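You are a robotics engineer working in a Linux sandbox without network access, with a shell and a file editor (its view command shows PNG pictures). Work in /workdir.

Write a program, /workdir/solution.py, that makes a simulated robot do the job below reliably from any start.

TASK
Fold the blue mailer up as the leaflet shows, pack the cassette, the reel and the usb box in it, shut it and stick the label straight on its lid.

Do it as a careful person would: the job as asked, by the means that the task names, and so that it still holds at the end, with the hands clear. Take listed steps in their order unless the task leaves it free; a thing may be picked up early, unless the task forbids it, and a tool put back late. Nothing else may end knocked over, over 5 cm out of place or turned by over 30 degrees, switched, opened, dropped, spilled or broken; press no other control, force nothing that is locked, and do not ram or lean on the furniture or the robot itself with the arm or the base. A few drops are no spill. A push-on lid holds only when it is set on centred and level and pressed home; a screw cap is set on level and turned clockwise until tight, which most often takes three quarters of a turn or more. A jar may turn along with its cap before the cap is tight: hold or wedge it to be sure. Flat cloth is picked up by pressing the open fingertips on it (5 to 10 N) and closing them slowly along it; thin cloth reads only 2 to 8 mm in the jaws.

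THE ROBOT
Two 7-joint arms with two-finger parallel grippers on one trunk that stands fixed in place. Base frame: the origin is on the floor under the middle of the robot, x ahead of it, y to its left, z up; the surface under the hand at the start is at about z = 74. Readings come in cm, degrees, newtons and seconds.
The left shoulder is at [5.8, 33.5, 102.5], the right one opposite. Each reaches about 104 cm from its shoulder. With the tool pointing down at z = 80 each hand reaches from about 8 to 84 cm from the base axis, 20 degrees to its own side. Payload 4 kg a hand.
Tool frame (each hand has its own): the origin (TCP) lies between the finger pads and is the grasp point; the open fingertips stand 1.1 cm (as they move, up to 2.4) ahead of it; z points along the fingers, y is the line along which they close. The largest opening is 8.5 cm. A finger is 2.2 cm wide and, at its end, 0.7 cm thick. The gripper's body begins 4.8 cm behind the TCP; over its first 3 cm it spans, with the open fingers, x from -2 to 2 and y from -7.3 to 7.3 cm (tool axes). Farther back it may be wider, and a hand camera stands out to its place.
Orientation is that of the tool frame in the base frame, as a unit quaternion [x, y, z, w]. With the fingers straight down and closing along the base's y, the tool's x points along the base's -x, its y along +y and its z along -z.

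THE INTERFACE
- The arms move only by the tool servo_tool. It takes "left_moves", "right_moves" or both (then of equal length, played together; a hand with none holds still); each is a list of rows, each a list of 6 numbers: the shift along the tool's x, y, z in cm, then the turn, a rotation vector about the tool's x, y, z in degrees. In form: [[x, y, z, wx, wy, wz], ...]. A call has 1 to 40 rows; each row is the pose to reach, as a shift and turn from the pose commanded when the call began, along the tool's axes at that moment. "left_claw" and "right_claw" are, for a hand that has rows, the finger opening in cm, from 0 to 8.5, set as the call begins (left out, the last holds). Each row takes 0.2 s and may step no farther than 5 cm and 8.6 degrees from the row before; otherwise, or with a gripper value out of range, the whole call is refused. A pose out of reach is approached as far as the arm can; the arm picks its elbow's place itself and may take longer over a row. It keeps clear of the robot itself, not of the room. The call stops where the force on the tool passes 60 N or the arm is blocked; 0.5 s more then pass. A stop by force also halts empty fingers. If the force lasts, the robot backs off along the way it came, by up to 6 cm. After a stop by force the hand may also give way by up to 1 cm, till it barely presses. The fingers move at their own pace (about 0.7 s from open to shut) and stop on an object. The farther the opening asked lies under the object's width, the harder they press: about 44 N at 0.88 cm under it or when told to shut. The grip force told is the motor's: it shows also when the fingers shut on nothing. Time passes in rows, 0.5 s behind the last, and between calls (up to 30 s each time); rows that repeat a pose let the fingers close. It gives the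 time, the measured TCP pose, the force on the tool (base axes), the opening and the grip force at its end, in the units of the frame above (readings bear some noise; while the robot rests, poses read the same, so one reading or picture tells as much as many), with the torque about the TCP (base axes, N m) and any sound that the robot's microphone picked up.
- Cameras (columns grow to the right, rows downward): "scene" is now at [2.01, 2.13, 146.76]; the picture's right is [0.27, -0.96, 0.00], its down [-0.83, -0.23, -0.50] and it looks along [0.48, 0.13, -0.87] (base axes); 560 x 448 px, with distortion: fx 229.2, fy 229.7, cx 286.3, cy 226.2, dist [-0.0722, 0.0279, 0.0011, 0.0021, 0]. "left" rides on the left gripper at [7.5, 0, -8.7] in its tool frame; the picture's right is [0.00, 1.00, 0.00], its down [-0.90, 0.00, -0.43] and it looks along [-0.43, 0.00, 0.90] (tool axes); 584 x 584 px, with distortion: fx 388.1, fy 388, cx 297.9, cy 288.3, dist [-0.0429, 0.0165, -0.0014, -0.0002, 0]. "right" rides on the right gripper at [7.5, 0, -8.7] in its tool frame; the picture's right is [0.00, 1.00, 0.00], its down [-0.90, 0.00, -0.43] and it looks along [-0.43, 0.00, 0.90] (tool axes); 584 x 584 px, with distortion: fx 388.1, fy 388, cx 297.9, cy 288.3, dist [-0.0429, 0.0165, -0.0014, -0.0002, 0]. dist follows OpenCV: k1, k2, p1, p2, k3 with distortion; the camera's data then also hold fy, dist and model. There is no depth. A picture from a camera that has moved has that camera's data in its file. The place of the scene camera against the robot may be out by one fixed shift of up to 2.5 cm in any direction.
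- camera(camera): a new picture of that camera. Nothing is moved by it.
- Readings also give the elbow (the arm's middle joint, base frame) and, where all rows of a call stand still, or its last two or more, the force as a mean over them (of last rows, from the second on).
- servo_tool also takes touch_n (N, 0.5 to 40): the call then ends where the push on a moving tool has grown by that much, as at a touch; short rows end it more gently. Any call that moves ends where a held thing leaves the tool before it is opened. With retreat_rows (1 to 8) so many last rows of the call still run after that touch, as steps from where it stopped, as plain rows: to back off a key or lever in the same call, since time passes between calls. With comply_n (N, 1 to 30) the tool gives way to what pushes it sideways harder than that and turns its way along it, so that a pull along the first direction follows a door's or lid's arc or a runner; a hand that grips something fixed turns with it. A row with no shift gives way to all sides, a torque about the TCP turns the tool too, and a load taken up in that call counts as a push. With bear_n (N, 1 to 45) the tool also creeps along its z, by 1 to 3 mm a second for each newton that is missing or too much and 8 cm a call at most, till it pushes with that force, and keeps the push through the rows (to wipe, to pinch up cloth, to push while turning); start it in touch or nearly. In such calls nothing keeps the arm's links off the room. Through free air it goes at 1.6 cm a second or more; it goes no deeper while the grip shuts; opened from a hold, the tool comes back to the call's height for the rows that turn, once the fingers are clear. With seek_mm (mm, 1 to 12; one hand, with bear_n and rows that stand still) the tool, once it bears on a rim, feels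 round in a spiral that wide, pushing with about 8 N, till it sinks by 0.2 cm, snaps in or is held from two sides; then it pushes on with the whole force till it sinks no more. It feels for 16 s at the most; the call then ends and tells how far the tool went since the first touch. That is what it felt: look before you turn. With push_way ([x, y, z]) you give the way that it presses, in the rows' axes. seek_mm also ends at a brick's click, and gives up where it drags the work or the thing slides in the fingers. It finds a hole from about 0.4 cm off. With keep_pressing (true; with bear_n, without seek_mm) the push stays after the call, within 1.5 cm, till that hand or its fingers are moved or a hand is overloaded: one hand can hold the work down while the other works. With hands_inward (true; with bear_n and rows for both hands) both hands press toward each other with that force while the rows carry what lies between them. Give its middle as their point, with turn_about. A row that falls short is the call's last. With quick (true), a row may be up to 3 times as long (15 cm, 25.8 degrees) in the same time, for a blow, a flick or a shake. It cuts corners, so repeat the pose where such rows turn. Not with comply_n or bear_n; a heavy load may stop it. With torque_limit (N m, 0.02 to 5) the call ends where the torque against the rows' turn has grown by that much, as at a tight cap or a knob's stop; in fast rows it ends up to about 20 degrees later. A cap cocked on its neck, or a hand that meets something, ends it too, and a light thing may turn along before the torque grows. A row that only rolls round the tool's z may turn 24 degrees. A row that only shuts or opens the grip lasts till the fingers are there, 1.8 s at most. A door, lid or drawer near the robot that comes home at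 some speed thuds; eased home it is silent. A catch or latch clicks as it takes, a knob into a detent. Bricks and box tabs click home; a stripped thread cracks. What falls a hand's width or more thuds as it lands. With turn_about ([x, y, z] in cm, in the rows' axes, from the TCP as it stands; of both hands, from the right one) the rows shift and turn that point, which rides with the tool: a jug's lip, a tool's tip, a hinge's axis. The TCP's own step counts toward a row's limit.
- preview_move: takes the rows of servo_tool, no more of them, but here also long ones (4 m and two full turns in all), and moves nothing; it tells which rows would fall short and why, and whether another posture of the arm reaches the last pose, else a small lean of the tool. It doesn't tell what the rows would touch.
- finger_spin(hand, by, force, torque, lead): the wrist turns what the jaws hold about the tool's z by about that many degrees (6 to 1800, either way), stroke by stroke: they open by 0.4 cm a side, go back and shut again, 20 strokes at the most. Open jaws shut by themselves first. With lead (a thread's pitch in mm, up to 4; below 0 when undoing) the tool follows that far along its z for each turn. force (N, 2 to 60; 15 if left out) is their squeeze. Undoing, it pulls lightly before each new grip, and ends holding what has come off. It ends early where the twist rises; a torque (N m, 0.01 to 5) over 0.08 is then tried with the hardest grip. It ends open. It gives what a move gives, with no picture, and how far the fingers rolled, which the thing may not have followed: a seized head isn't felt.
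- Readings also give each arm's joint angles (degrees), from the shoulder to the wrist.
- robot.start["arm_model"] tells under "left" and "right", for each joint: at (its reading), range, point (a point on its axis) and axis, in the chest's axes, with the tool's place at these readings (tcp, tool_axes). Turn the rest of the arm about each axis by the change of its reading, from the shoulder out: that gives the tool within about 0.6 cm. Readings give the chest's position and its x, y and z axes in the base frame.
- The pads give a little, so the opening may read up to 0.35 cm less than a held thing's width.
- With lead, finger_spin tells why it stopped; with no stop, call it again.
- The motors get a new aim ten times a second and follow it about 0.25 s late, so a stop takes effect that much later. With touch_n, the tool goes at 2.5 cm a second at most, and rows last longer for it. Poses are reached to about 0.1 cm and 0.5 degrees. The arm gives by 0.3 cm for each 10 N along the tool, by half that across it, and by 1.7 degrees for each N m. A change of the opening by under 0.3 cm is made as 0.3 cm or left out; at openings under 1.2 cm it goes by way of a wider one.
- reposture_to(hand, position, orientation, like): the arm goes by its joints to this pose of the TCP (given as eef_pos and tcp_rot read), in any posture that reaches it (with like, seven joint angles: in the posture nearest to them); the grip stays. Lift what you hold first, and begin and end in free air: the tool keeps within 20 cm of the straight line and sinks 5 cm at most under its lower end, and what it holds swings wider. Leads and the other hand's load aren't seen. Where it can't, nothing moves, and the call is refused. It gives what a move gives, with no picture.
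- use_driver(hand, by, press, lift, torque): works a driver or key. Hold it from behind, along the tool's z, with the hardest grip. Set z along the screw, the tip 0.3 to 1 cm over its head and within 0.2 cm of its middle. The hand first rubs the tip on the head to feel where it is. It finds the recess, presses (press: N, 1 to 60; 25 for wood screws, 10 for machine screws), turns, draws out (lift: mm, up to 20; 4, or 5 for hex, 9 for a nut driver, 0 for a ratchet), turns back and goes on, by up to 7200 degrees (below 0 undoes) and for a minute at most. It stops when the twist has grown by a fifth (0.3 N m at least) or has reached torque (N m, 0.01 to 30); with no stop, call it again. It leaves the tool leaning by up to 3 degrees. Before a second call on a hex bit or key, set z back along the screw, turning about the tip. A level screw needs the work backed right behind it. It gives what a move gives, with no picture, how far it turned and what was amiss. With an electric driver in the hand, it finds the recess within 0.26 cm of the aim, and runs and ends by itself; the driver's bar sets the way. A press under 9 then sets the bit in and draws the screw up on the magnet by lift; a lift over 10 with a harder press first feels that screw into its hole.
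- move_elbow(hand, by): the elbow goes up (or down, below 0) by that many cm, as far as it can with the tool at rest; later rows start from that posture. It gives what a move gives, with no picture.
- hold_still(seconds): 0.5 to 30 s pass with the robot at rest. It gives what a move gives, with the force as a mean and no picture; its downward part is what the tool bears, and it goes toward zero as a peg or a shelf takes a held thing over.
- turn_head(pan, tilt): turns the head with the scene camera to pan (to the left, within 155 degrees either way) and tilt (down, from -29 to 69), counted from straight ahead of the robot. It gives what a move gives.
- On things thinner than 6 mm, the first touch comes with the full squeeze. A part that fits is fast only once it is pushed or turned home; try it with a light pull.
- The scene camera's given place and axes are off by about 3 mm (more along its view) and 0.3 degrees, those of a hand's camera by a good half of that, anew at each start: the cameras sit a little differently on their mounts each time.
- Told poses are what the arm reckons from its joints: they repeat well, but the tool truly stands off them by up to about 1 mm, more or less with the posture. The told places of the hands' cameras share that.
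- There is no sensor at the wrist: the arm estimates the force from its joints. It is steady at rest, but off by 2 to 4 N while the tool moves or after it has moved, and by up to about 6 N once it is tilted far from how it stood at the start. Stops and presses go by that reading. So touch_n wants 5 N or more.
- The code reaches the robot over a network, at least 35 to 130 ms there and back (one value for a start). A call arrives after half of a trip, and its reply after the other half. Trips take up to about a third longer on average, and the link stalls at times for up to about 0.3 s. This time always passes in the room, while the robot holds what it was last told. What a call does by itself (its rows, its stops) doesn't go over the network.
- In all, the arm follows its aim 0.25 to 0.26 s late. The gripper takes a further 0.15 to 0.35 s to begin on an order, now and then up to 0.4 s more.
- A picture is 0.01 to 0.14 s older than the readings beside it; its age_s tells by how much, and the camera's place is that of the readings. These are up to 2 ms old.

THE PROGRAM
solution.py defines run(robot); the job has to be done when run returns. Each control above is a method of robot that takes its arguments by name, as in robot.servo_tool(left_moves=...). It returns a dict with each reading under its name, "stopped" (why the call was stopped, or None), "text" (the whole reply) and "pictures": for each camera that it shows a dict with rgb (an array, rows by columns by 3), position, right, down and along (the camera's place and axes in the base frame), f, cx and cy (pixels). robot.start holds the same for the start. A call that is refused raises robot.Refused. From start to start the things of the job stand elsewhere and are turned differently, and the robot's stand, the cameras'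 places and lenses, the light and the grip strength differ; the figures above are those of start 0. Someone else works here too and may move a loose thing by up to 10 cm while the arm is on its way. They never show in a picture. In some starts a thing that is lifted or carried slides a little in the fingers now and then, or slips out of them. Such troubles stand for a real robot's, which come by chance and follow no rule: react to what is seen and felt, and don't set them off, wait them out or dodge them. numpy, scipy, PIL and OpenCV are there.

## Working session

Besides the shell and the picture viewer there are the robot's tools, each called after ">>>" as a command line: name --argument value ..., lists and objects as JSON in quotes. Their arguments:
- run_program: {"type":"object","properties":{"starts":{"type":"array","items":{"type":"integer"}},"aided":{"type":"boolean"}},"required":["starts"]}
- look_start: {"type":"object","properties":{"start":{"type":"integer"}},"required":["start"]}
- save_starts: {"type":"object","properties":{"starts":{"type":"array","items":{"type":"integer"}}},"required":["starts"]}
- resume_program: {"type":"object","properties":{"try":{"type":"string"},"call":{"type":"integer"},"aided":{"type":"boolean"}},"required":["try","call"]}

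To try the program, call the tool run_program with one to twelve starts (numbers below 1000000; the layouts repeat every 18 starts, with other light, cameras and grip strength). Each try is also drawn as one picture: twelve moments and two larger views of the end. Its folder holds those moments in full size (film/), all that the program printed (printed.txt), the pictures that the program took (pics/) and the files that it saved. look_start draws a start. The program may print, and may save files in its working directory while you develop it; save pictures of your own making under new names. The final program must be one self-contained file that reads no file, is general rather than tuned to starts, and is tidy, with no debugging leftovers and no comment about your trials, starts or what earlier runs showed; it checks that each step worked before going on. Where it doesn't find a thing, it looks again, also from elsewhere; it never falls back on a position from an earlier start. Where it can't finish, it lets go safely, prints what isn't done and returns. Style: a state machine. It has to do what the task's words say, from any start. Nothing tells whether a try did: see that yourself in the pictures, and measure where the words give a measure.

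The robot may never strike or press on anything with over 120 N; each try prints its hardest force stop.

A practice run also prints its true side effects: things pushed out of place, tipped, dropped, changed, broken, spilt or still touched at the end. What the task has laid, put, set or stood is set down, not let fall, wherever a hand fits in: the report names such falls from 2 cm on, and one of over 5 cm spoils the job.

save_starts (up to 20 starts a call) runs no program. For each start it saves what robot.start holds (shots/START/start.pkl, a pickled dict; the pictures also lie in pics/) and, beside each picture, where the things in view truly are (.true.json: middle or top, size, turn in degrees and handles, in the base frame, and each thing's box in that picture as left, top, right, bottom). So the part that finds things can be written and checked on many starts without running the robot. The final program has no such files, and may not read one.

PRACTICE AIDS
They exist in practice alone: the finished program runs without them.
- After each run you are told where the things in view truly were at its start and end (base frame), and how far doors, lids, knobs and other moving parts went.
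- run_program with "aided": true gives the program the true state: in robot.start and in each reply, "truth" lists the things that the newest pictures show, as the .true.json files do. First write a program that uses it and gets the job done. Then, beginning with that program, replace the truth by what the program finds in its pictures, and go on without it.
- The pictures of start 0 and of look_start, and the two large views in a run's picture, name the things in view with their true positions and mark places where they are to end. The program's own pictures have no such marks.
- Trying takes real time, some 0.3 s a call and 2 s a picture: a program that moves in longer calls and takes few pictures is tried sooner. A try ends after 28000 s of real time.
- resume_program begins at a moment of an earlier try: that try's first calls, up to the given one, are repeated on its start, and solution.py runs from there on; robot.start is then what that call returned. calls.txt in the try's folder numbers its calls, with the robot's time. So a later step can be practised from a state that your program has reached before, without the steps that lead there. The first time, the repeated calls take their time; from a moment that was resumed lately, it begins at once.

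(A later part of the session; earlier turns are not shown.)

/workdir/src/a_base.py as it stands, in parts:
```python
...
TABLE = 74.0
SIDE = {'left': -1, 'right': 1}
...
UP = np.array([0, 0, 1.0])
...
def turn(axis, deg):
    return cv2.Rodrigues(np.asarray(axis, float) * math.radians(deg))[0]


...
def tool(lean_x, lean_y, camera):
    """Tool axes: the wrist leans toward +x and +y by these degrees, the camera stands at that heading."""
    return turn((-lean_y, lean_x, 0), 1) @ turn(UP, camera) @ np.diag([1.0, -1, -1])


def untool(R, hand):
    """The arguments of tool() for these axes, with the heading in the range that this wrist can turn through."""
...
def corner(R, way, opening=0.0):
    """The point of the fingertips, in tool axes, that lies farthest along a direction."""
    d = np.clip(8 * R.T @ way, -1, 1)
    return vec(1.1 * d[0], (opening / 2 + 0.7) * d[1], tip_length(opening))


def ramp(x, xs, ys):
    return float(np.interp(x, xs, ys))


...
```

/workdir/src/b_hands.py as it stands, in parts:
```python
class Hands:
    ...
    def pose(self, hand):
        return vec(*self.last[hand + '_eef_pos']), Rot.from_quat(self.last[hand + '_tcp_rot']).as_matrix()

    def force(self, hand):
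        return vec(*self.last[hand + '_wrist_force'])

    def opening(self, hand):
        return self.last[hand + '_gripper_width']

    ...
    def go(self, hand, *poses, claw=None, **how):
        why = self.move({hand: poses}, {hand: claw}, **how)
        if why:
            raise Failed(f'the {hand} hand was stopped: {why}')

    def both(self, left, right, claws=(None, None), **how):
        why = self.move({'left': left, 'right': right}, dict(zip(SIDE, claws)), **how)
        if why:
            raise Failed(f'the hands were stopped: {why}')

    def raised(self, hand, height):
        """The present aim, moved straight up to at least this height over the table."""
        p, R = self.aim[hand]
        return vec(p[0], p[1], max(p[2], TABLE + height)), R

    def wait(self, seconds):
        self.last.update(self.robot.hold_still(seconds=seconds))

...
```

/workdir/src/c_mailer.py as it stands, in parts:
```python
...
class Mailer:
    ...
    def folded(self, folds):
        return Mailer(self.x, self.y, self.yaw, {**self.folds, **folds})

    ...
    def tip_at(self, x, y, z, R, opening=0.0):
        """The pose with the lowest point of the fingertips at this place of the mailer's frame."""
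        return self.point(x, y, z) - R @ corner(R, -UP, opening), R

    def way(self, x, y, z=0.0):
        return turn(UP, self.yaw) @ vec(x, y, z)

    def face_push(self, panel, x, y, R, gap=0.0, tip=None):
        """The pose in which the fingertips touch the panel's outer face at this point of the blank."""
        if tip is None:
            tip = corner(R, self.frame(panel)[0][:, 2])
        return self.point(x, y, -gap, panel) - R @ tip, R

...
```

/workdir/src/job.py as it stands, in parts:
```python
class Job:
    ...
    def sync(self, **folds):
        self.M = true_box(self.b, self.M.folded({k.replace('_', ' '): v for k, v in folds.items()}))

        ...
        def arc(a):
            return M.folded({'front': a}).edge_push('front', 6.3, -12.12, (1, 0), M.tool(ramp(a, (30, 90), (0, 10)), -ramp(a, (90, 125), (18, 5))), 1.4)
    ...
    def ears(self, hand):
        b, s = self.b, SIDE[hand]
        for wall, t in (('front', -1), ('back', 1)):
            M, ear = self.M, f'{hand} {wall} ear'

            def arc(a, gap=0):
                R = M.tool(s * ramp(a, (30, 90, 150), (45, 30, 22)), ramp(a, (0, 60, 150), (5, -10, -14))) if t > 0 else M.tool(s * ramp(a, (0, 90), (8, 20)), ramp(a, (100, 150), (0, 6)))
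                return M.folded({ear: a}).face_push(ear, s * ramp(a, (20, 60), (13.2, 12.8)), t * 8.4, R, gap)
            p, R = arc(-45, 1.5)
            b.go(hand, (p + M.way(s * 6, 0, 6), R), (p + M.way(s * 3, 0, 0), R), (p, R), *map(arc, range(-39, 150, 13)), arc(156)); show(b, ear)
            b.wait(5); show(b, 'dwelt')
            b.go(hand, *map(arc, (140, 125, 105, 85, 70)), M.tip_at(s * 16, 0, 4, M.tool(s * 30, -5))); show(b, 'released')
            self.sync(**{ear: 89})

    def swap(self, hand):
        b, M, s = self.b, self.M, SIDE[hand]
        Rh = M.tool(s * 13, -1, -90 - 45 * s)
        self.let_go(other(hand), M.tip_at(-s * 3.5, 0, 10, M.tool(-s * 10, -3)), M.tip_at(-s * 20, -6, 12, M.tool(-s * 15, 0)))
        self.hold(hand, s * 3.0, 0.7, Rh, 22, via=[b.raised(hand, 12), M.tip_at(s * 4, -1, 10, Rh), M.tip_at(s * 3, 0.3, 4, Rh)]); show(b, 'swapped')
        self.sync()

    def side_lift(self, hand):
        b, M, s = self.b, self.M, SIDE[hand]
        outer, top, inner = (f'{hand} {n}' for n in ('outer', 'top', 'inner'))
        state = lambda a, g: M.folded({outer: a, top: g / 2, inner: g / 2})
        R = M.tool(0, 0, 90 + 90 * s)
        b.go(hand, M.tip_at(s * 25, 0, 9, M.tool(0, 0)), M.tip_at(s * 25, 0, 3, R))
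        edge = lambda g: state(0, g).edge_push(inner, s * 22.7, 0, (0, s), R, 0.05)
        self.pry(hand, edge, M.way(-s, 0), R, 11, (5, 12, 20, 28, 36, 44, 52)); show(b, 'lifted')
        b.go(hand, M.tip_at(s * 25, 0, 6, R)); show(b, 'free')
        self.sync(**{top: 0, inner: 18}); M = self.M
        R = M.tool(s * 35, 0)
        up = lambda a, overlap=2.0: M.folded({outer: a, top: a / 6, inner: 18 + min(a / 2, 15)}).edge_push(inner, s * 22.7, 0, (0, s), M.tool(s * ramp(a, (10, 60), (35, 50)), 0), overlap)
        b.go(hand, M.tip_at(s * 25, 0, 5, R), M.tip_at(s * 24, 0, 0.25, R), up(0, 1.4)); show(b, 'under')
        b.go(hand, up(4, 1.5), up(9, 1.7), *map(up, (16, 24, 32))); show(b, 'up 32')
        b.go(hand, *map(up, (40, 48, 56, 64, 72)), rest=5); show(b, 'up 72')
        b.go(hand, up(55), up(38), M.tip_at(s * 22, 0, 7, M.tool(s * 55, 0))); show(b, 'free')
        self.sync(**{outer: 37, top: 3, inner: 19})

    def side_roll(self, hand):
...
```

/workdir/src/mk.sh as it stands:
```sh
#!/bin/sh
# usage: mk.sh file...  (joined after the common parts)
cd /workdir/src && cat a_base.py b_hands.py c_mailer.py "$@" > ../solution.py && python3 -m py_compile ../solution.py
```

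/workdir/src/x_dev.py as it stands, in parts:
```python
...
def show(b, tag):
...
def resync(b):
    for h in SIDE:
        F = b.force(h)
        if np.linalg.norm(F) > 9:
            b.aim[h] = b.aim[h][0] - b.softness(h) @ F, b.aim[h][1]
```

```bash
cd /workdir/runs/029_start6; cut -c1-150 printed.txt | sed -n 6,48p
```

```text
41 over: back=144 front=18 LBE=-19 lid=-20 RBE=-19 | 45.7,0.5,-86.6 t0 | lF[-2,2,22]L[0,-1,18] rF[13,-4,21]L[14,-5,24] 
45 dwelt: back=149 front=18 LBE=-36 lid=-27 RBE=-36 | 45.7,0.5,-86.7 t0 | lF[-2,2,22]L[0,-1,18] rF[12,-3,15]L[11,-5,18] 
46 over more: back=158 front=18 LBE=-65 lid=-42 RBE=-65 | 45.0,0.4,-89.6 t0 | lF[-7,1,24]L[-7,0,20] rF[18,0,13]L[17,-4,18] 
49 dwelt: back=160 front=18 LBE=-74 lid=-44 RBE=-74 | 44.9,0.4,-89.8 t0 | lF[-7,1,24]L[-7,0,20] rF[17,-1,12]L[14,-4,16] 
53 dwelt: back=160 front=18 LBE=-74 lid=-44 RBE=-74 | 44.9,0.4,-89.8 t0 | lF[-7,1,23]L[-7,0,20] rF[17,-1,12]L[14,-4,16] 
56 dwelt: back=160 front=18 LBE=-75 lid=-44 RBE=-75 | 44.9,0.4,-89.8 t0 | lF[-7,1,24]L[-7,0,20] rF[16,-1,12]L[14,-4,16] 
60 released: back=93 front=18 LBE=-42 lid=-21 RW=1 | 44.9,0.4,-89.9 t0 | lF[-6,1,23]L[-7,0,20] rF[2,-2,1]L[4,1,1] 
72 hold: back=93 front=18 LBE=-42 lid=-21 RBE=-42 | 44.9,0.4,-89.9 t0 | lF[2,-1,23]L[1,-2,20] rF[1,1,0]L[3,-1,9] 
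78 front over: back=91 front=150 LBE=-42 LFE=-32 lid=-21 RBE=-42 RFE=-32 | 45.3,0.4,-88.1 t0 | lF[5,0,20]L[3,0,20] rF[-13,-12,24]L[-14,-16,27] 
81 dwelt: back=91 front=158 LBE=-42 LFE=-68 lid=-21 RBE=-42 RFE=-68 | 45.3,0.4,-88.1 t0 | lF[5,0,20]L[3,0,20] rF[-2,-6,9]L[-3,-7,10] 
82 over more: back=91 front=161 LBE=-42 LFE=-77 lid=-21 RBE=-42 RFE=-77 | 45.5,0.5,-87.0 t0 | lF[5,2,20]L[4,1,20] rF[-12,-9,14]L[-14,-10,18] 
85 dwelt: back=91 front=161 LBE=-42 LFE=-78 lid=-21 RBE=-42 RFE=-78 | 45.5,0.5,-86.9 t0 | lF[5,2,20]L[4,1,20] rF[-12,-9,14]L[-14,-10,18] 
89 dwelt: back=91 front=161 LBE=-42 LFE=-78 lid=-21 RBE=-42 RFE=-78 | 45.5,0.5,-86.9 t0 | lF[5,1,20]L[4,1,20] rF[-12,-9,14]L[-13,-10,18] 
92 released: back=91 front=96 LBE=-42 LFE=-44 lid=-21 RBE=-42 RFE=-44 | 45.5,0.5,-86.9 t0 | lF[5,2,21]L[4,1,20] rF[0,-2,1]L[2,-3,7] 
97 right front ear: back=90 front=84 LBE=-42 lid=-21 RBE=-42 RFE=160 RT=1 | 46.1,0.8,-82.7 t0 | lF[6,4,18]L[5,6,20] rF[2,0,1]L[1,-2,4] 
102 dwelt: back=90 front=84 LBE=-42 lid=-21 RBE=-42 RFE=159 RT=1 | 46.1,0.8,-82.7 t0 | lF[5,4,18]L[5,5,20] rF[1,-1,1]L[1,-2,4] 
104 released: back=90 front=84 LBE=-42 lid=-21 RBE=-42 RFE=93 RT=1 | 46.1,0.8,-82.7 t0 | lF[5,5,19]L[5,5,20] rF[-1,0,1]L[1,-1,5] 
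110 right back ear: back=83 front=84 LBE=-42 lid=-21 RBE=150 RFE=93 RT=1 RW=1 | 46.0,0.8,-82.8 t0 | lF[5,3,18]L[4,5,20] rF[0,-1,2]L[0,-2,3] 
115 dwelt: back=82 front=84 LBE=-42 lid=-21 RBE=149 RFE=93 RT=1 RW=1 | 46.0,0.8,-82.7 t0 | lF[4,3,18]L[4,5,21] rF[0,-1,2]L[0,-2,3] 
117 released: back=82 front=84 LBE=-42 RBE=87 RFE=93 RT=1 RW=1 | 46.0,0.8,-82.7 t0 | lF[4,3,18]L[4,5,21] rF[0,0,3]L[0,-2,6] 
125 swapped: back=82 front=84 LBE=-42 LFE=-44 lid=-21 RBE=87 RFE=93 RT=1 RW=1 | 45.9,0.8,-82.5 t0 | lF[1,2,0]L[0,-3,0] rF[2,0,17]L[0,-2,20] 
129 left front ear: back=82 front=87 LBE=-42 LFE=157 lid=-21 RBE=87 RFE=93 | 45.9,0.7,-82.7 t0 | lF[2,2,3]L[1,-1,-1] rF[2,0,16]L[1,-2,20] 
135 dwelt: back=82 front=86 LBE=-42 LFE=157 lid=-21 RBE=87 RFE=93 | 45.9,0.7,-82.7 t0 | lF[2,1,3]L[1,-1,0] rF[2,0,16]L[1,-2,20] 
137 released: back=82 front=86 LBE=-42 LFE=92 RBE=87 RFE=93 | 45.9,0.7,-82.8 t0 | lF[-1,0,-1]L[0,-2,2] rF[2,0,17]L[1,-2,20] 
142 left back ear: back=81 front=86 LBE=154 LFE=92 RBE=87 RFE=93 | 45.9,0.7,-82.7 t0 | lF[-3,0,0]L[-1,0,0] rF[2,0,16]L[0,-3,20] 
148 dwelt: back=81 front=86 LBE=153 LFE=92 RBE=87 RFE=93 | 45.9,0.7,-82.7 t0 | lF[-3,0,1]L[0,0,0] rF[2,0,16]L[0,-3,20] 
150 released: back=81 front=86 LBE=89 LFE=92 RBE=87 RFE=93 | 45.9,0.7,-82.7 t0 | lF[0,1,2]L[-1,0,0] rF[2,0,17]L[0,-3,20] 
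156 pry: back=81 front=86 LBE=89 LFE=92 RBE=87 RFE=93 | 45.9,0.7,-82.8 t0 | lF[-3,11,8]L[-3,11,4] rF[2,-2,17]L[1,-3,20] 
159 lifted: back=81 front=86 LBE=89 LFE=92 LI=41 LT=15 RBE=87 RFE=93 | 46.0,0.6,-82.5 t0 | lF[-2,5,0]L[0,2,-1] rF[2,-3,18]L[1,-4,20] 
160 free: back=81 front=86 LBE=89 LFE=92 LI=17 LT=2 lid=-21 RBE=87 RFE=93 | 46.0,0.6,-82.5 t0 | lF[-1,-1,1]L[-1,0,0] rF[2,-4,19]L[1,-4,20] 
164 under: back=81 front=86 LBE=89 LFE=92 LI=18 LO=1 LT=3 RBE=87 RFE=93 | 46.0,0.5,-82.5 t0 | lF[0,2,1]L[0,0,-1] rF[2,-3,18]L[1,-5,20] 
166 up 32: back=81 front=86 LBE=89 LFE=92 LI=32 LO=30 LT=11 RBE=87 RFE=93 | 46.0,0.6,-82.5 t0 | lF[1,4,-2]L[0,0,1] rF[2,-3,18]L[1,-5,20] 
168 up 72: back=81 front=86 LBE=89 LFE=92 LI=30 LO=74 LT=10 RBE=87 RFE=93 | 46.0,0.6,-82.5 t0 | lF[0,3,1]L[-1,1,0] rF[2,-3,18]L[1,-5,20] 
170 free: back=81 front=86 LBE=89 LFE=92 LI=18 LT=3 lid=-21 RBE=87 RFE=93 | 46.1,0.1,-82.3 t0 | lF[0,1,0]L[-2,0,0] rF[2,-3,18]L[1,-5,20] 
172 push 60: back=81 front=86 LBE=89 LFE=92 LI=22 LO=66 LT=6 RBE=87 RFE=93 | 46.0,0.5,-82.5 t0 | lF[-2,4,-1]L[-1,-1,-2] rF[2,-2,18]L[1,-5,20] 
173 push 87: back=81 front=86 LBE=91 LFE=92 LI=36 LO=90 LT=14 RBE=87 RFE=93 | 46.0,0.6,-82.6 t0 | lF[0,4,2]L[-1,-1,0] rF[2,-2,16]L[1,-5,20] 
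174 g 65 w 6.9 6.91: back=81 front=86 LBE=91 LFE=92 LI=42 LO=90 LT=22 RBE=87 RFE=93 | 46.0,0.5,-82.6 t0 | lF[0,4,1]L[0,0,1] rF[2,-2,16]L[1,-5,20] 
176 g 80 w 6.4 6.43: back=81 front=86 LBE=91 LFE=93 LI=56 LO=90 LT=24 RBE=87 RFE=93 | 46.0,0.5,-82.5 t0 | lF[0,2,2]L[-1,-1,1] rF[2,-2,17]L[1,-5,20] 
177 g 95 w 5.9 5.95: back=81 front=86 LBE=90 LFE=92 LI=71 LO=90 LT=24 RBE=87 RFE=93 | 46.0,0.5,-82.6 t0 | lF[0,2,2]L[0,-1,0] rF[2,-2,17]L[1,-5,20] 
180 holder off: back=81 front=86 LBE=90 LFE=92 LI=72 LO=90 LT=24 lid=-21 RW=1 | 46.0,0.5,-82.4 t0 | lF[0,1,1]L[0,-1,0] rF[2,0,0]L[4,1,4] 
181 g 110 w 5.3 5.36: back=81 front=86 LBE=90 LFE=92 LI=87 LO=90 LT=23 lid=-21 RW=1 | 46.0,0.5,-82.6 t0 | lF[0,3,3]L[0,-1,0] rF[0,-1,0]L[4,1,4] 
182 g 125 w 4.7 4.67: back=81 front=86 LBE=90 LFE=92 LI=103 LO=90 LT=22 lid=-21 RW=1 | 46.0,0.3,-82.6 t0 | lF[0,1,3]L[1,-1,0] rF[0,-1,0]L[4,1,4] 
183 g 140 w 3.9 4.0: back=81 front=86 LBE=89 LFE=92 LI=117 LO=88 LT=22 lid=-21 RW=1 | 46.0,0.4,-82.7 t0 | lF[0,-1,2]L[1,0,0] rF[0,-1,0]L[4,1,4] 
```

```bash
cd /workdir/src; python3 - <<'E'
s=open('job.py').read()
old=s[s.index("            def arc(a, gap=0):\n                R = M.tool(s * ramp(a, (30, 90, 150)"):s.index("            p, R = arc(-45, 1.5)")]
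new="""            def arc(a, gap=0):
                R = M.tool(s * ramp(a, (30, 90, 150), (45, 28, 14)), ramp(a, (0, 60, 150), (5, -10, -16))) if t > 0 else M.tool(s * ramp(a, (0, 90, 150), (8, 20, 12)), ramp(a, (90, 150), (0, 10)))
                p, R = M.folded({ear: a}).face_push(ear, s * 13.1, t * 8.4, R, gap)
                return p + (TABLE + ramp(a, (50, 90), (2.4, 0.6)) - (p + R @ corner(R, -UP))[2]) * UP, R
"""
s=s.replace(old,new)
s=s.replace("arc(156)); show(b, ear)","arc(153)); show(b, ear)")
open('job.py','w').write(s)
E
cat > e17.py <<'E'

def run(robot):
    j = Job(robot); b = j.b; resync(b)
    if 'truth' not in b.last: b.both([b.raised('left',20)],[j.M.tip_at(6,-12,8,j.M.tool(0,-5))]); b.go('left', j.M.tip_at(-4.2,2.4,0.3,j.M.tool(-16,-14))); show(b, 'init')
    j.sync(front=90, back=90, lid=-21)
    j.ears('right')
    j.swap('right')
    j.ears('left')
    j.side_lift('left')
    j.side_roll('left')
E
./mk.sh x_dev.py job.py e17.py; cd /tmp; python3 /workdir/src/fake.py 45.8 0.5 -86 | cut -c1-260 | head -12; sed -n 20,30p /workdir/runs/029_start6/calls.txt; head -3 /workdir/runs/029_start6/calls.txt; grep -n " 9[0-9]\.[0-9] s" /workdir/runs/029_start6/calls.txt
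```

```text
9 right front ear: h:link-/link+ -0.7[-3.6,3.4,0.8]
16 released: h:link-/link+ -0.8[-3.6,3.4,0.8]
21 right back ear: h:link-/link+ -0.9[-3.6,3.4,0.8], r:right wing/link+ -0.1[13.5,6.0,2.9]
28 released: h:link-/link+ -0.8[-3.6,3.4,0.8]
36 swapped: r:back/link+ -0.1[1.8,0.4,0.6], r:front/link- -0.1[1.8,0.4,1.2], r:lid/link+ -0.1[1.8,0.4,1.2], r:right front ear/link- -0.1[1.8,0.4,1.2]
40 left front ear: h:link-/link+ -0.2[-6.5,-2.0,0.9], r:lid/link+ -0.1[2.0,0.1,-0.6]
53 left back ear: h:link-/cam 0.6, h:pad-/pad+ -0.9[-6.1,2.6,1.1], l:left wing/link- -0.1[-13.5,6.0,2.9]
60 released: h:link-/cam 0.8
88 g 80 w 6.4 6.419345415035497: r:left inner/link+ 0.2
90 g 95 w 5.9 5.896515429141394: h:link-/vis 0.8
92 holder off: r:left inner/link+ 0.4
103 w 0.0 0.0 0: l:left back ear/link+ 0.3, l:left front ear/link+ 0.3, l:left inner/link- 0.0[-9.0,0.0,2.1], l:left outer/link+ 0.0[-9.0,0.0,2.1], l:left top/link- 0.3
20 39.6 s servo_tool
21 41.1 s servo_tool
22 44.7 s hold_still
23 45.6 s servo_tool
24 49.2 s hold_still
25 52.7 s hold_still
26 56.4 s hold_still
27 60.1 s servo_tool
28 66.5 s servo_tool
29 68.0 s servo_tool
30 70.2 s servo_tool
1 5.0 s servo_tool
2 7.3 s servo_tool
3 8.3 s servo_tool
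38:38 91.8 s servo_tool
39:39 96.7 s servo_tool
```

```bash
cd /workdir/src; sed -i "s/\[j.M.tip_at(6,-12,8,j.M.tool(0,-5))\]);/[j.M.tip_at(6,-12,8,j.M.tool(0,-5))], (0,0));/" e17.py; ./mk.sh x_dev.py job.py e17.py; cd /tmp; python3 /workdir/src/fake.py 45.8 0.5 -86 | cut -c1-260 | head -12
```

```text
9 right front ear: h:link-/link+ 0.5
21 right back ear: h:link-/link+ 0.8, r:right wing/link+ -0.1[12.1,8.7,2.9]
40 left front ear: h:vis/vis 0.4, l:left front ear/link- 0.2[-12.3,-7.8,2.5]
53 left back ear: h:link-/link+ 0.9, l:left wing/link- -0.1[-12.1,8.7,2.9]
90 g 95 w 5.9 5.896515429141394: h:link-/vis 0.8
103 w 0.0 0.0 0: l:left back ear/link+ 0.3, l:left front ear/link+ 0.3, l:left inner/link- 0.0[-9.0,0.0,2.1], l:left outer/link+ 0.0[-9.0,0.0,2.1], l:left top/link- 0.3
```

```bash
cd /workdir/src; sed -i "s/ramp(a, (0, 60, 150), (5, -10, -16)))/ramp(a, (-45, 0, 60, 150), (20, 8, -10, -16)))/" job.py; ./mk.sh x_dev.py job.py e17.py; cd /tmp; python3 /workdir/src/fake.py 45.8 0.5 -86 | cut -c1-260 | head -4
```

```text
9 right front ear: h:link-/link+ 0.5
22 right back ear: h:link-/link+ 0.8, r:right wing/link+ 0.0[12.4,7.8,3.1]
41 left front ear: h:vis/vis 0.4, l:left front ear/link- 0.2[-12.3,-7.8,2.5]
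53 left back ear: h:link-/link+ 0.9, l:left wing/link- 0.0[-12.4,7.8,3.1]
```

>>> resume_program --try "029_start6" --call 38 --aided true

```text
start 6: the program ran to its end; ended at 202 s after 42 calls; force stops 0; side effects: none; picture: runs/030_start6/film.png
truly, at the start (base frame, cm): blue mailer middle [45.4, 0.3, 74.1], turned -85.0 degrees; cassette middle [76.5, -14.7, 74.8], turned -70.0 degrees; blue mailer inside top [45.8, 0.3, 74.3], turned -85.0 degrees; reel middle [45.3, -29.3, 74.8], turned -78.0 degrees; usb box middle [64.8, -19.9, 74.8], turned 152.0 degrees; label middle [50.0, 43.0, 81.5], turned -73.0 degrees; blue mailer left back ear middle [53.0, 12.6, 74.1], turned to 0.0 degrees (shut 90.0, open 0.0); blue mailer left outer wall middle [44.2, 12.9, 74.1], turned to -0.0 degrees (shut 90.0, open 0.0); blue mailer left wall top middle [43.8, 16.4, 74.1], turned to 0.0 degrees (shut 90.0, open 0.0); blue mailer left lid wing middle [61.9, 12.6, 74.1], turned to 0.0 degrees (shut 90.0, open 0.0); blue mailer left inner wall middle [43.5, 19.9, 74.1], turned to 0.0 degrees (shut 90.0, open 0.0); blue mailer back wall middle [54.2, 1.2, 74.1], turned to -0.0 degrees (shut 90.0, open 0.0); blue mailer right inner wall middle [47.2, -19.3, 74.1], turned to 0.0 degrees (shut 90.0, open 0.0); blue mailer lid middle [62.9, 2.0, 74.1], turned to -0.0 degrees (shut 90.0, open 0.0); blue mailer right wall top middle [46.9, -15.8, 74.1], turned to 0.0 degrees (shut 90.0, open 0.0); blue mailer left front ear middle [35.5, 10.9, 74.1], turned to -0.0 degrees (shut 90.0, open 0.0)
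truly, at the end (base frame, cm): blue mailer middle [45.6, 0.4, 74.1], turned -86.0 degrees; cassette middle [76.5, -14.7, 74.8], turned -70.0 degrees; blue mailer inside top [46.0, 0.4, 74.3], turned -86.0 degrees; reel middle [45.3, -29.3, 74.8], turned -78.0 degrees; label middle [50.0, 43.0, 81.5], turned -73.0 degrees; blue mailer left back ear middle [48.7, 9.6, 77.7], turned to 90.0 degrees (shut 90.0, open 0.0); blue mailer left front ear middle [41.3, 9.1, 77.6], turned to 90.0 degrees (shut 90.0, open 0.0); blue mailer left outer wall middle [44.7, 13.0, 74.2], turned to 0.0 degrees (shut 90.0, open 0.0); blue mailer left wall top middle [44.5, 16.6, 74.2], turned to -0.0 degrees (shut 90.0, open 0.0); blue mailer back wall middle [51.8, 0.8, 77.4], turned to 79.1 degrees (shut 90.0, open 0.0); blue mailer front wall middle [39.4, 0.0, 77.3], turned to 80.6 degrees (shut 90.0, open 0.0); blue mailer left inner wall middle [44.2, 20.1, 74.2], turned to 0.0 degrees (shut 90.0, open 0.0); blue mailer right front ear middle [42.4, -9.6, 77.6], turned to 71.4 degrees (shut 90.0, open 0.0); blue mailer right lid wing middle [56.0, -9.5, 85.3], turned to 1.1 degrees (shut 90.0, open 0.0); blue mailer lid middle [55.3, 1.1, 85.2], turned to -20.6 degrees (shut 90.0, open 0.0); blue mailer right back ear middle [49.9, -8.4, 77.7], turned to 87.3 degrees (shut 90.0, open 0.0)
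truly, parts that move: blue mailer left back ear turns from 90 (shut) to 0 (open) degrees: 0 at the start, -74.8 to 154.1 on the way, 90 at the end; blue mailer left outer wall turns from 90 (shut) to 0 (open) degrees: -0 at the start, -0 to 0.6 on the way, 0 at the end; blue mailer left wall top turns from 90 (shut) to 0 (open) degrees: 0 at the start, 0 to 0.1 on the way, -0 at the end; blue mailer left lid wing turns from 90 (shut) to 0 (open) degrees: 0 at the start, 0 to 0.2 on the way, 0.2 at the end; blue mailer left inner wall turns from 90 (shut) to 0 (open) degrees: 0 at the start, 0 to 0.2 on the way, 0 at the end; blue mailer back wall turns from 90 (shut) to 0 (open) degrees: -0 at the start, -0 to 160 on the way, 79.1 at the end; blue mailer right inner wall turns from 90 (shut) to 0 (open) degrees: 0 at the start, 0 to 0 on the way, 0 at the end; blue mailer lid turns from 90 (shut) to 0 (open) degrees: -0 at the start, -44.5 to 9.9 on the way, -20.6 at the end
80 LBE=90 LFE=89 lid=-21 RBE=87 RFE=71 | 45.6,0.4,-86.0 t0 | lF[0,2,-1]L[4,-1,5] rF[3,-4,22]L[0,-3,19] 
172 up 72: back=79 front=80 LBE=90 LFE=89 lid=-21 RBE=87 RFE=71 | 45.6,0.4,-86.0 t0 | lF[0,4,1]L[4,-2,3] rF[2,-4,22]L[1,-2,19] 
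173 free: back=79 front=80 LBE=90 LFE=89 lid=-21 RBE=87 RFE=71 | 45.6,0.4,-86.0 t0 | lF[0,2,-1]L[3,0,7] rF[3,-4,22]L[1,-2,19] 
176 push 60: back=79 front=80 LBE=90 LFE=89 lid=-21 RBE=87 RFE=71 | 45.6,0.4,-86.0 t0 | lF[-3,5,0]L[5,-2,2] rF[2,-3,21]L[1,-2,19] 
177 push 87: back=79 front=80 LBE=90 LFE=89 lid=-21 RBE=87 RFE=71 | 45.6,0.4,-86.0 t0 | lF[0,4,2]L[2,-2,1] rF[2,-4,21]L[1,-2,19] 
178 g 65 w 6.9 6.88: back=79 front=80 LBE=90 LFE=89 lid=-21 RBE=87 RFE=71 | 45.6,0.4,-86.0 t0 | lF[0,4,0]L[3,-1,2] rF[3,-4,22]L[1,-2,19] 
180 g 80 w 6.4 6.4: back=79 front=80 LBE=90 LFE=89 lid=-21 RBE=87 RFE=71 | 45.6,0.4,-86.0 t0 | lF[-1,3,0]L[4,-1,1] rF[3,-3,22]L[1,-2,19] 
181 g 95 w 5.9 5.89: back=79 front=80 LBE=90 LFE=89 lid=-21 RBE=87 RFE=71 | 45.6,0.4,-86.0 t0 | lF[1,4,0]L[1,0,1] rF[3,-4,22]L[1,-2,19] 
183 holder off: back=79 front=80 LBE=90 LFE=89 lid=-21 RBE=87 RFE=71 | 45.6,0.4,-86.0 t0 | lF[1,3,1]L[2,-1,0] rF[0,0,0]L[0,0,1] 
185 g 110 w 5.3 5.28: back=79 front=80 LBE=90 LFE=89 lid=-21 RBE=87 RFE=71 | 45.6,0.4,-86.0 t0 | lF[0,0,0]L[2,-1,1] rF[0,0,0]L[0,1,0] 
186 g 125 w 4.7 4.67: back=79 front=80 LBE=90 LFE=89 lid=-21 RBE=87 RFE=71 | 45.6,0.4,-86.0 t0 | lF[0,0,1]L[3,0,0] rF[0,0,-1]L[0,1,0] 
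187 g 140 w 3.9 3.87: back=79 front=80 LBE=90 LFE=89 lid=-21 RBE=87 RFE=71 | 45.6,0.4,-86.0 t0 | lF[0,1,1]L[1,0,2] rF[0,0,-1]L[0,1,0] 
188 g 155 w 2.9 2.88: back=79 front=80 LBE=90 LFE=89 lid=-21 RBE=87 RFE=71 | 45.6,0.4,-86.0 t0 | lF[1,0,0]L[2,0,-1] rF[0,0,0]L[0,1,0] 
190 g 168 w 1.9 2.0: back=79 front=80 LBE=90 LFE=89 lid=-21 RBE=87 RFE=71 | 45.6,0.4,-86.0 t0 | lF[1,-1,0]L[2,0,1] rF[0,-1,-1]L[0,1,0] 
192 w 1.3 1.28 0.0: back=79 front=80 LBE=90 LFE=89 lid=-21 RBE=87 RFE=71 | 45.6,0.4,-86.0 t0 | lF[0,-1,1]L[3,0,-1] rF[0,0,0]L[0,1,0] 
193 w 0.9 0.99 0.1: back=79 front=80 LBE=90 LFE=89 lid=-21 RBE=87 RFE=71 | 45.6,0.4,-86.0 t0 | lF[0,-1,1]L[3,0,-1] rF[0,0,0]L[0,1,0] 
196 w 0.0 0.29 38.6: back=79 front=81 LBE=90 LFE=90 lid=-21 RBE=87 RFE=71 | 45.6,0.4,-86.0 t0 | lF[0,-1,1]L[3,0,-1] rF[0,0,-1]L[0,1,0] 
200 squeezed: back=79 front=81 LBE=90 LFE=90 lid=-21 RBE=87 RFE=71 | 45.6,0.4,-86.1 t0 | lF[0,0,2]L[3,0,-1] rF[0,0,-1]L[0,1,0] 
202 relax 3.01: back=79 front=81 LBE=90 LFE=90 lid=-21 RBE=87 RFE=71 | 45.6,0.4,-86.1 t0 | lF[0,0,2]L[3,0,-1] rF[0,0,-1]L[0,1,0]
```

```bash
cd /workdir/runs/030_start6; cut -c1-150 printed.txt | sed -n 1,19p
```

```text
97 right front ear: back=91 front=89 LBE=-42 LFE=-44 lid=-21 RBE=-42 RFE=152 | 45.7,0.6,-85.2 t0 | lF[4,4,19]L[5,4,22] rF[1,-1,1]L[-1,0,2] 
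102 dwelt: back=91 front=89 LBE=-42 LFE=-44 lid=-21 RBE=-42 RFE=152 | 45.7,0.6,-85.3 t0 | lF[4,4,19]L[5,4,22] rF[1,0,1]L[0,-1,2] 
104 released: back=91 front=82 LBE=-42 LFE=-44 lid=-21 RBE=-42 RFE=85 | 45.7,0.6,-85.3 t0 | lF[4,4,20]L[4,4,22] rF[-1,1,2]L[-1,1,1] 
111 right back ear: back=84 front=82 LBE=-42 LFE=-44 lid=-21 RBE=150 RFE=89 | 45.7,0.6,-85.6 t0 | lF[4,4,20]L[4,3,21] rF[-1,-1,0]L[0,-2,1] 
116 dwelt: back=84 front=82 LBE=-42 LFE=-44 lid=-21 RBE=150 RFE=89 | 45.6,0.6,-85.5 t0 | lF[4,4,20]L[4,3,21] rF[-1,-1,0]L[0,-1,0] 
118 released: back=84 front=82 LBE=-42 LFE=-44 lid=-21 RBE=87 RFE=71 | 45.6,0.6,-85.8 t0 | lF[3,4,20]L[3,3,22] rF[0,0,0]L[0,-1,0] 
126 swapped: back=84 front=82 LBE=-42 LFE=-44 lid=-21 RBE=87 RFE=71 | 45.6,0.6,-85.9 t0 | lF[2,1,1]L[3,-3,7] rF[4,-1,19]L[1,-1,19] 
131 left front ear: back=84 front=89 LBE=-42 LFE=157 lid=-21 RBE=87 RFE=71 | 45.6,0.6,-86.1 t0 | lF[2,2,0]L[0,0,3] rF[4,-2,20]L[1,-2,19] 
136 dwelt: back=84 front=89 LBE=-42 LFE=157 lid=-21 RBE=87 RFE=71 | 45.6,0.6,-86.1 t0 | lF[2,2,0]L[0,0,3] rF[4,-2,21]L[1,-2,19] 
139 released: back=84 front=81 LBE=-42 LFE=87 lid=-21 RBE=87 RFE=71 | 45.6,0.5,-86.2 t0 | lF[-2,0,0]L[2,-2,6] rF[4,-3,21]L[1,-2,19] 
145 left back ear: back=79 front=81 LBE=154 LFE=91 lid=-21 RBE=87 RFE=71 | 45.6,0.5,-86.2 t0 | lF[-1,-1,2]L[3,0,2] rF[3,-2,22]L[1,-2,19] 
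150 dwelt: back=79 front=81 LBE=154 LFE=91 lid=-21 RBE=87 RFE=71 | 45.6,0.6,-86.2 t0 | lF[0,-1,1]L[3,0,1] rF[3,-2,21]L[1,-2,19] 
152 released: back=79 front=80 LBE=90 LFE=89 lid=-21 RBE=87 RFE=71 | 45.6,0.6,-86.2 t0 | lF[1,1,1]L[3,0,5] rF[3,-2,22]L[1,-2,19] 
160 pry: back=79 front=80 LBE=90 LFE=89 lid=-21 RBE=87 RFE=71 | 45.6,0.4,-86.0 t0 | lF[-2,12,1]L[-1,10,7] rF[3,-4,22]L[0,-3,19] 
163 lifted: back=79 front=80 LBE=90 LFE=89 lid=-21 RBE=87 RFE=71 | 45.6,0.4,-86.0 t0 | lF[-2,0,-1]L[3,-1,4] rF[3,-4,22]L[0,-3,19] 
164 free: back=79 front=80 LBE=90 LFE=89 lid=-21 RBE=87 RFE=71 | 45.6,0.4,-86.0 t0 | lF[0,0,-1]L[2,-1,6] rF[3,-4,22]L[0,-3,19] 
168 under: back=79 front=80 LBE=90 LFE=89 lid=-21 RBE=87 RFE=71 | 45.6,0.4,-86.0 t0 | lF[0,3,-1]L[0,1,6] rF[2,-4,22]L[0,-3,19] 
169 up 32: back=79 front=80 LBE=90 LFE=89 lid=-21 RBE=87 RFE=71 | 45.6,0.4,-86.0 t0 | lF[0,2,-1]L[4,-1,5] rF[3,-4,22]L[0,-3,19] 
172 up 72: back=79 front=80 LBE=90 LFE=89 lid=-21 RBE=87 RFE=71 | 45.6,0.4,-86.0 t0 | lF[0,4,1]L[4,-2,3] rF[2,-4,22]L[1,-2,19] 
```

```bash
cd /workdir/src; python3 - <<'E'
s=open('job.py').read()
old=s[s.index("            def arc(a, gap=0):\n                R = M.tool(s * ramp(a, (30, 90, 150)"):s.index("            p, R = arc(-45, 1.5)")]
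new="""            def arc(a, gap=0):
                R = M.tool(s * ramp(a, (30, 90, 150), (45, 30, 22)), ramp(a, (-45, 0, 60, 150), (20, 8, -10, -14))) if t > 0 else M.tool(s * ramp(a, (0, 90), (8, 20)), ramp(a, (100, 150), (0, 6)))
                return M.folded({ear: a}).face_push(ear, s * ramp(a, (20, 60), (13.2, 12.8)), t * 8.4, R, gap)
"""
s=s.replace(old,new)
s=s.replace("arc(153)); show(b, ear)","arc(154)); show(b, ear)")
s=s.replace("    def side_lift(self, hand):","""    def square(self, hand):
        b, M, s = self.b, self.M, SIDE[hand]
        R = M.tool(s * 55, 22, 90)
        push = lambda a, gap=0: M.folded({'back': 81 + a / 3, 'lid': -21 + a}).face_push('lid', s * 6, 20, R, gap)
        b.go(hand, M.tip_at(s * 22, 0, 12, M.tool(s * 30, 0, -90 - 90 * s)), M.tip_at(s * 22, 8, 15, M.tool(s * 40, 10, 90)), M.tip_at(s * 19, 16, 14, R), push(0, 2)); show(b, 'behind')
        for a in (10, 20, 30):
            b.go(hand, push(a), rest=1); show(b, f'push {a}')
        b.go(hand, push(15), push(0, 2), M.tip_at(s * 19, 16, 14, R), M.tip_at(s * 22, 8, 15, M.tool(s * 40, 10, 90)), M.tip_at(s * 22, -4, 14, M.tool(s * 20, 0, -90 - 90 * s))); show(b, 'back free')
        R = M.tool(s * 20, -10)
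        push = lambda a, gap=0: M.folded({'front': a}).face_push('front', s * 7, -10.6, R, gap)
        b.go(hand, M.tip_at(s * 14, -10, 8, R), push(78, 1.5), push(85), push(93), rest=2); show(b, 'front')
        b.go(hand, push(80, 1.5), M.tip_at(s * 16, -9, 9, R)); show(b, 'front free')
        self.sync(front=90, back=90)

    def side_lift(self, hand):""")
open('job.py','w').write(s)
s=open('x_dev.py').read()
s+='''def free(b, hand):
    b.wait(0.5); b.aim[hand] = b.pose(hand)
'''
open('x_dev.py','w').write(s)
E
cat > e18.py <<'E'

def run(robot):
    j = Job(robot); b = j.b; resync(b)
    j.sync(front=86, back=81, lid=-21, left_back_ear=90, left_front_ear=90, right_back_ear=87, right_front_ear=93)
    if 'truth' not in b.last: b.both([j.M.tip_at(-16,0,20,j.M.tool(-30,-5)), j.M.tip_at(-16,0,4,j.M.tool(-30,-5))], [j.M.tip_at(3,0.7,20,j.M.tool(13,-1,-135)), j.M.tip_at(3,0.7,0.3,j.M.tool(13,-1,-135))], (0,0)); show(b, 'init')
    j.square('left')
    free(b, 'left')
    j.side_lift('left')
    j.side_roll('left')
E
./mk.sh x_dev.py job.py e18.py; cd /tmp; python3 /workdir/src/fake.py 45.8 0.5 -86 | cut -c1-260 | head -12; grep " 1[45][0-9]\.[0-9] s" /workdir/runs/029_start6/calls.txt
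```

```text
13 push 10: l:left wing/link- -0.0[-6.0,9.7,13.4], l:lid/link+ 0.3, l:tuck/link+ 0.3
14 push 20: l:left wing/link- 0.3, r:lid/link+ 0.3
15 push 30: r:lid/box -0.1[1.8,0.4,0.6], r:right wing/box 0.1[1.8,0.4,0.6], r:tuck/body -0.1[1.8,0.4,0.6]
21 back free: l:left wing/link- -0.1[-5.7,8.7,14.1]
25 front: h:link-/cam -0.2[-6.7,-6.6,5.0], l:near/ -0.2[-13.4,-8.9,8.4]
27 front free: l:near/ 0.0[-15.4,-7.9,9.4]
57 g 95 w 5.9 5.896515429141394: h:link-/vis 0.8
71 w 0.0 0.0 0: l:left back ear/link+ 0.3, l:left front ear/link+ 0.3, l:left inner/link- 0.0[-9.0,0.0,2.1], l:left outer/link+ 0.0[-9.0,0.0,2.1], l:left top/link- 0.3
51 142.1 s servo_tool
52 147.6 s hold_still
53 149.6 s servo_tool
54 153.7 s servo_tool
55 154.6 s servo_tool
56 156.0 s servo_tool
57 158.7 s servo_tool
58 159.7 s servo_tool
```

```bash
cd /workdir/src; sed -i "s/for a in (10, 20, 30):/for a in (10, 18, 26):/; s/R = M.tool(s \* 20, -10)/R = M.tool(s * 28, -4)/; s/face_push('front', s \* 7, -10.6, R, gap)/face_push('front', s * 7.6, -10.9, R, gap)/; s/M.tip_at(s \* 14, -10, 8, R), push(78/M.tip_at(s * 14, -9, 8, R), push(78/; s/M.tip_at(s \* 16, -9, 9, R)); show(b, 'front free')/M.tip_at(s * 16, -8, 9, R)); show(b, 'front free')/" job.py;  ./mk.sh x_dev.py job.py e18.py; cd /tmp; python3 /workdir/src/fake.py 45.8 0.5 -86 | cut -c1-260 | head -7
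```

```text
13 push 10: l:left wing/link- -0.0[-6.0,9.7,13.4], l:lid/link+ 0.3, l:tuck/link+ 0.3
14 push 18: l:left wing/link- 0.1[-5.5,8.1,14.5]
15 push 26: r:lid/box -0.1[1.8,0.4,0.6], r:tuck/body 0.3
21 back free: l:left wing/link- -0.1[-5.7,8.7,14.1]
25 front: l:near/ 0.3
27 front free: l:near/ 0.4
57 g 95 w 5.9 5.896515429141394: h:link-/vis 0.8
```

>>> resume_program --try "029_start6" --call 53 --aided true

```text
start 6: the program ran to its end; ended at 225 s after 36 calls; force stops 0; side effects: tm mailer left side is still touched; tm mailer left inner is still touched; picture: runs/031_start6/film.png
truly, at the start (base frame, cm): blue mailer middle [45.4, 0.3, 74.1], turned -85.0 degrees; cassette middle [76.5, -14.7, 74.8], turned -70.0 degrees; blue mailer inside top [45.8, 0.3, 74.3], turned -85.0 degrees; reel middle [45.3, -29.3, 74.8], turned -78.0 degrees; usb box middle [64.8, -19.9, 74.8], turned 152.0 degrees; label middle [50.0, 43.0, 81.5], turned -73.0 degrees; blue mailer left back ear middle [53.0, 12.6, 74.1], turned to 0.0 degrees (shut 90.0, open 0.0); blue mailer left outer wall middle [44.2, 12.9, 74.1], turned to -0.0 degrees (shut 90.0, open 0.0); blue mailer left wall top middle [43.8, 16.4, 74.1], turned to 0.0 degrees (shut 90.0, open 0.0); blue mailer left lid wing middle [61.9, 12.6, 74.1], turned to 0.0 degrees (shut 90.0, open 0.0); blue mailer left inner wall middle [43.5, 19.9, 74.1], turned to 0.0 degrees (shut 90.0, open 0.0); blue mailer back wall middle [54.2, 1.2, 74.1], turned to -0.0 degrees (shut 90.0, open 0.0); blue mailer right inner wall middle [47.2, -19.3, 74.1], turned to 0.0 degrees (shut 90.0, open 0.0); blue mailer lid middle [62.9, 2.0, 74.1], turned to -0.0 degrees (shut 90.0, open 0.0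); blue mailer right wall top middle [46.9, -15.8, 74.1], turned to 0.0 degrees (shut 90.0, open 0.0); blue mailer left front ear middle [35.5, 10.9, 74.1], turned to -0.0 degrees (shut 90.0, open 0.0)
truly, at the end (base frame, cm): blue mailer middle [45.8, 1.5, 74.1], turned -83.0 degrees; cassette middle [76.5, -14.7, 74.8], turned -70.0 degrees; blue mailer inside top [46.2, 1.6, 74.3], turned -83.0 degrees; reel middle [45.3, -29.3, 74.8], turned -78.0 degrees; label middle [50.0, 43.0, 81.5], turned -73.0 degrees; blue mailer left inner wall middle [44.8, 9.1, 78.2], turned to 110.3 degrees (shut 90.0, open 0.0); blue mailer left outer wall middle [44.6, 10.8, 77.4], turned to 88.7 degrees (shut 90.0, open 0.0); blue mailer left wall top middle [44.6, 10.7, 80.9], turned to 46.2 degrees (shut 90.0, open 0.0); blue mailer left front ear middle [41.6, 10.1, 77.2], turned to 89.5 degrees (shut 90.0, open 0.0); blue mailer front wall middle [40.3, 0.8, 77.4], turned to 91.3 degrees (shut 90.0, open 0.0); blue mailer back wall middle [51.3, 2.2, 77.4], turned to 91.2 degrees (shut 90.0, open 0.0); blue mailer left lid wing middle [50.7, 12.8, 86.1], turned to 0.4 degrees (shut 90.0, open 0.0); blue mailer right lid wing middle [53.4, -8.2, 86.1], turned to 1.1 degrees (shut 90.0, open 0.0); blue mailer lid middle [52.1, 2.3, 86.1], turned to -9.4 degrees (shut 90.0, open 0.0); blue mailer right front ear middle [43.9, -7.7, 77.2], turned to 92.6 degrees (shut 90.0, open 0.0); blue mailer right back ear middle [50.0, -7.2, 77.2], turned to 86.4 degrees (shut 90.0, open 0.0)
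truly, parts that move: blue mailer left back ear turns from 90 (shut) to 0 (open) degrees: 0 at the start, -42.3 to 153.8 on the way, 89.5 at the end; blue mailer left outer wall turns from 90 (shut) to 0 (open) degrees: -0 at the start, -0 to 90.5 on the way, 88.7 at the end; blue mailer left wall top turns from 90 (shut) to 0 (open) degrees: 0 at the start, 0 to 57.7 on the way, 46.2 at the end; blue mailer left lid wing turns from 90 (shut) to 0 (open) degrees: 0 at the start, 0 to 0.5 on the way, 0.4 at the end; blue mailer left inner wall turns from 90 (shut) to 0 (open) degrees: 0 at the start, 0 to 126.4 on the way, 110.3 at the end; blue mailer back wall turns from 90 (shut) to 0 (open) degrees: -0 at the start, -0 to 92.4 on the way, 91.2 at the end; blue mailer right inner wall turns from 90 (shut) to 0 (open) degrees: 0 at the start, 0 to 0 on the way, 0 at the end; blue mailer lid turns from 90 (shut) to 0 (open) degrees: -0 at the start, -21.2 to 2.1 on the way, -9.4 at the end
 lF[-2,4,0]L[0,1,0] rF[2,-3,15]L[1,-2,18] 
194 free: back=92 front=92 LBE=89 LFE=92 LI=16 LT=5 lid=-8 RBE=87 RFE=93 | 46.0,0.1,-82.3 t0 | lF[0,1,0]L[0,1,0] rF[3,-4,16]L[1,-2,18] 
198 push 60: back=92 front=92 LBE=89 LFE=92 LI=20 LO=65 LT=7 RBE=87 RFE=93 | 46.0,0.6,-82.5 t0 | lF[1,4,1]L[0,2,-2] rF[2,-3,15]L[1,-2,18] 
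199 push 87: back=92 front=92 LBE=91 LFE=92 LI=33 LO=90 LT=16 RBE=87 RFE=93 | 46.0,0.6,-82.6 t0 | lF[-1,6,1]L[-1,2,0] rF[2,-3,15]L[1,-2,18] 
200 g 65 w 6.9 6.91: back=92 front=92 LBE=91 LFE=92 LI=40 LO=90 LT=24 RBE=87 RFE=93 | 46.0,0.6,-82.6 t0 | lF[-1,3,3]L[1,1,0] rF[2,-3,15]L[1,-2,18] 
201 g 80 w 6.4 6.43: back=92 front=92 LBE=90 LFE=92 LI=50 LO=90 LT=30 RBE=87 RFE=93 | 46.0,0.6,-82.6 t0 | lF[0,2,3]L[-2,3,0] rF[2,-3,15]L[1,-2,18] 
203 g 95 w 5.9 5.95: back=92 front=92 LBE=90 LFE=92 LI=58 LO=90 LT=36 RBE=87 RFE=93 | 46.0,0.5,-82.6 t0 | lF[0,1,2]L[0,2,0] rF[2,-3,15]L[1,-2,18] 
205 holder off: back=92 front=92 LBE=90 LFE=92 LI=59 LO=90 LT=36 lid=-9 RFE=93 | 45.9,0.6,-82.5 t0 | lF[0,0,2]L[0,2,-1] rF[-1,1,2]L[2,2,0] 
206 g 110 w 5.3 5.36: back=92 front=92 LBE=90 LFE=92 LI=69 LO=90 LT=41 lid=-9 RFE=93 | 46.0,0.6,-82.5 t0 | lF[0,2,5]L[0,2,-1] rF[0,1,2]L[2,2,0] 
208 g 125 w 4.7 4.67: back=91 front=92 LBE=90 LFE=92 LI=84 LO=90 LT=42 lid=-9 RFE=93 | 46.1,0.6,-82.2 t0 | lF[1,-2,4]L[1,1,-1] rF[0,1,2]L[2,2,0] 
209 g 140 w 3.9 3.92: back=91 front=91 LBE=89 LFE=92 LI=100 LO=87 LT=41 lid=-9 RFE=93 | 46.0,0.5,-82.4 t0 | lF[2,0,2]L[-1,1,-1] rF[0,1,2]L[2,2,0] 
210 g 155 w 2.9 2.96: back=91 front=91 LBE=90 LFE=90 LI=114 LO=89 LT=40 lid=-9 RFE=93 | 46.0,0.5,-82.7 t0 | lF[0,-2,2]L[0,-1,-1] rF[0,1,2]L[2,2,0] 
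212 g 168 w 1.9 1.95: back=91 front=91 LBE=90 LFE=90 LI=126 LO=90 LT=39 lid=-9 RFE=93 | 45.9,0.6,-82.8 t0 | lF[2,-3,2]L[-1,0,-1] rF[-1,1,2]L[2,2,0] 
214 w 1.3 1.36 4.8: back=91 front=91 LBE=90 LFE=90 LI=124 LO=90 LT=49 lid=-9 RFE=93 | 45.9,0.8,-82.7 t0 | lF[-1,0,0]L[-1,0,-2] rF[-1,1,2]L[2,2,0] 
217 w 0.9 1.04 5.4: back=91 front=91 LBE=90 LFE=90 LI=122 LO=90 LT=56 lid=-9 RFE=93 | 45.9,0.6,-82.7 t0 | lF[-1,0,0]L[-1,1,-2] rF[0,1,2]L[2,2,0] 
219 w 0.0 0.91 43.8: back=91 front=91 LBE=90 LFE=90 LI=122 LO=90 LT=57 lid=-9 RFE=93 | 46.0,0.6,-82.6 t1 | lF[-1,0,1]L[-1,1,-2] rF[0,1,2]L[2,2,0] 
223 squeezed: back=91 front=91 LBE=90 LFE=90 LI=122 LO=90 LT=58 lid=-9 RFE=93 | 46.0,0.6,-82.6 t1 | lF[-1,0,0]L[-1,1,-2] rF[0,1,2]L[2,2,0] 
225 relax 3.01: back=91 front=91 LBE=90 LFE=90 LI=110 LO=89 LT=46 lid=-9 RFE=93 | 45.8,1.5,-82.8 t0 | lF[-1,1,1]L[-1,1,-2] rF[-1,1,2]L[2,2,0]
```

```bash
cd /workdir/src; grep " 21[0-9]\.[0-9] s" /workdir/runs/031_start6/calls.txt; cat > e19.py <<'E'

def run(robot):
    j = Job(robot); b = j.b
    j.sync(front=91, back=91, lid=-9, left_back_ear=90, left_front_ear=90, right_back_ear=87, right_front_ear=93, left_outer=90, left_top=50, left_inner=124)
    M = j.M; hand = 'left'; s = -1
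    show(b, 'start')
    p, R0 = b.pose(hand)
    c = p + 1.0 * R0[:, 2]
    R = turn(M.way(1, 0), 22) @ R0
    print(untool(R, hand), untool(R0, hand))
    p = c - 1.0 * R[:, 2]
    b.go(hand, (p, R), rest=2); show(b, 'tilted')
    for k in range(1, 12):
        b.go(hand, (p - 0.25 * k * UP, R), rest=3); show(b, f'down {k} {b.pose(hand)[0][2]} {b.opening(hand)}')
        if b.force(hand)[2] > 35: break
    b.wait(4); show(b, 'dwelt')
    b.go(hand, b.aim[hand], claw=0, rest=8); show(b, 'squeeze')
    print(b.last['text'][:600])
    b.go(hand, (p, R), claw=2.5, rest=4); show(b, 'open')
E
./mk.sh x_dev.py job.py e19.py
```

```text
82 210.4 s servo_tool
83 211.9 s servo_tool
84 214.5 s servo_tool
85 216.7 s servo_tool
86 219.2 s servo_tool
```

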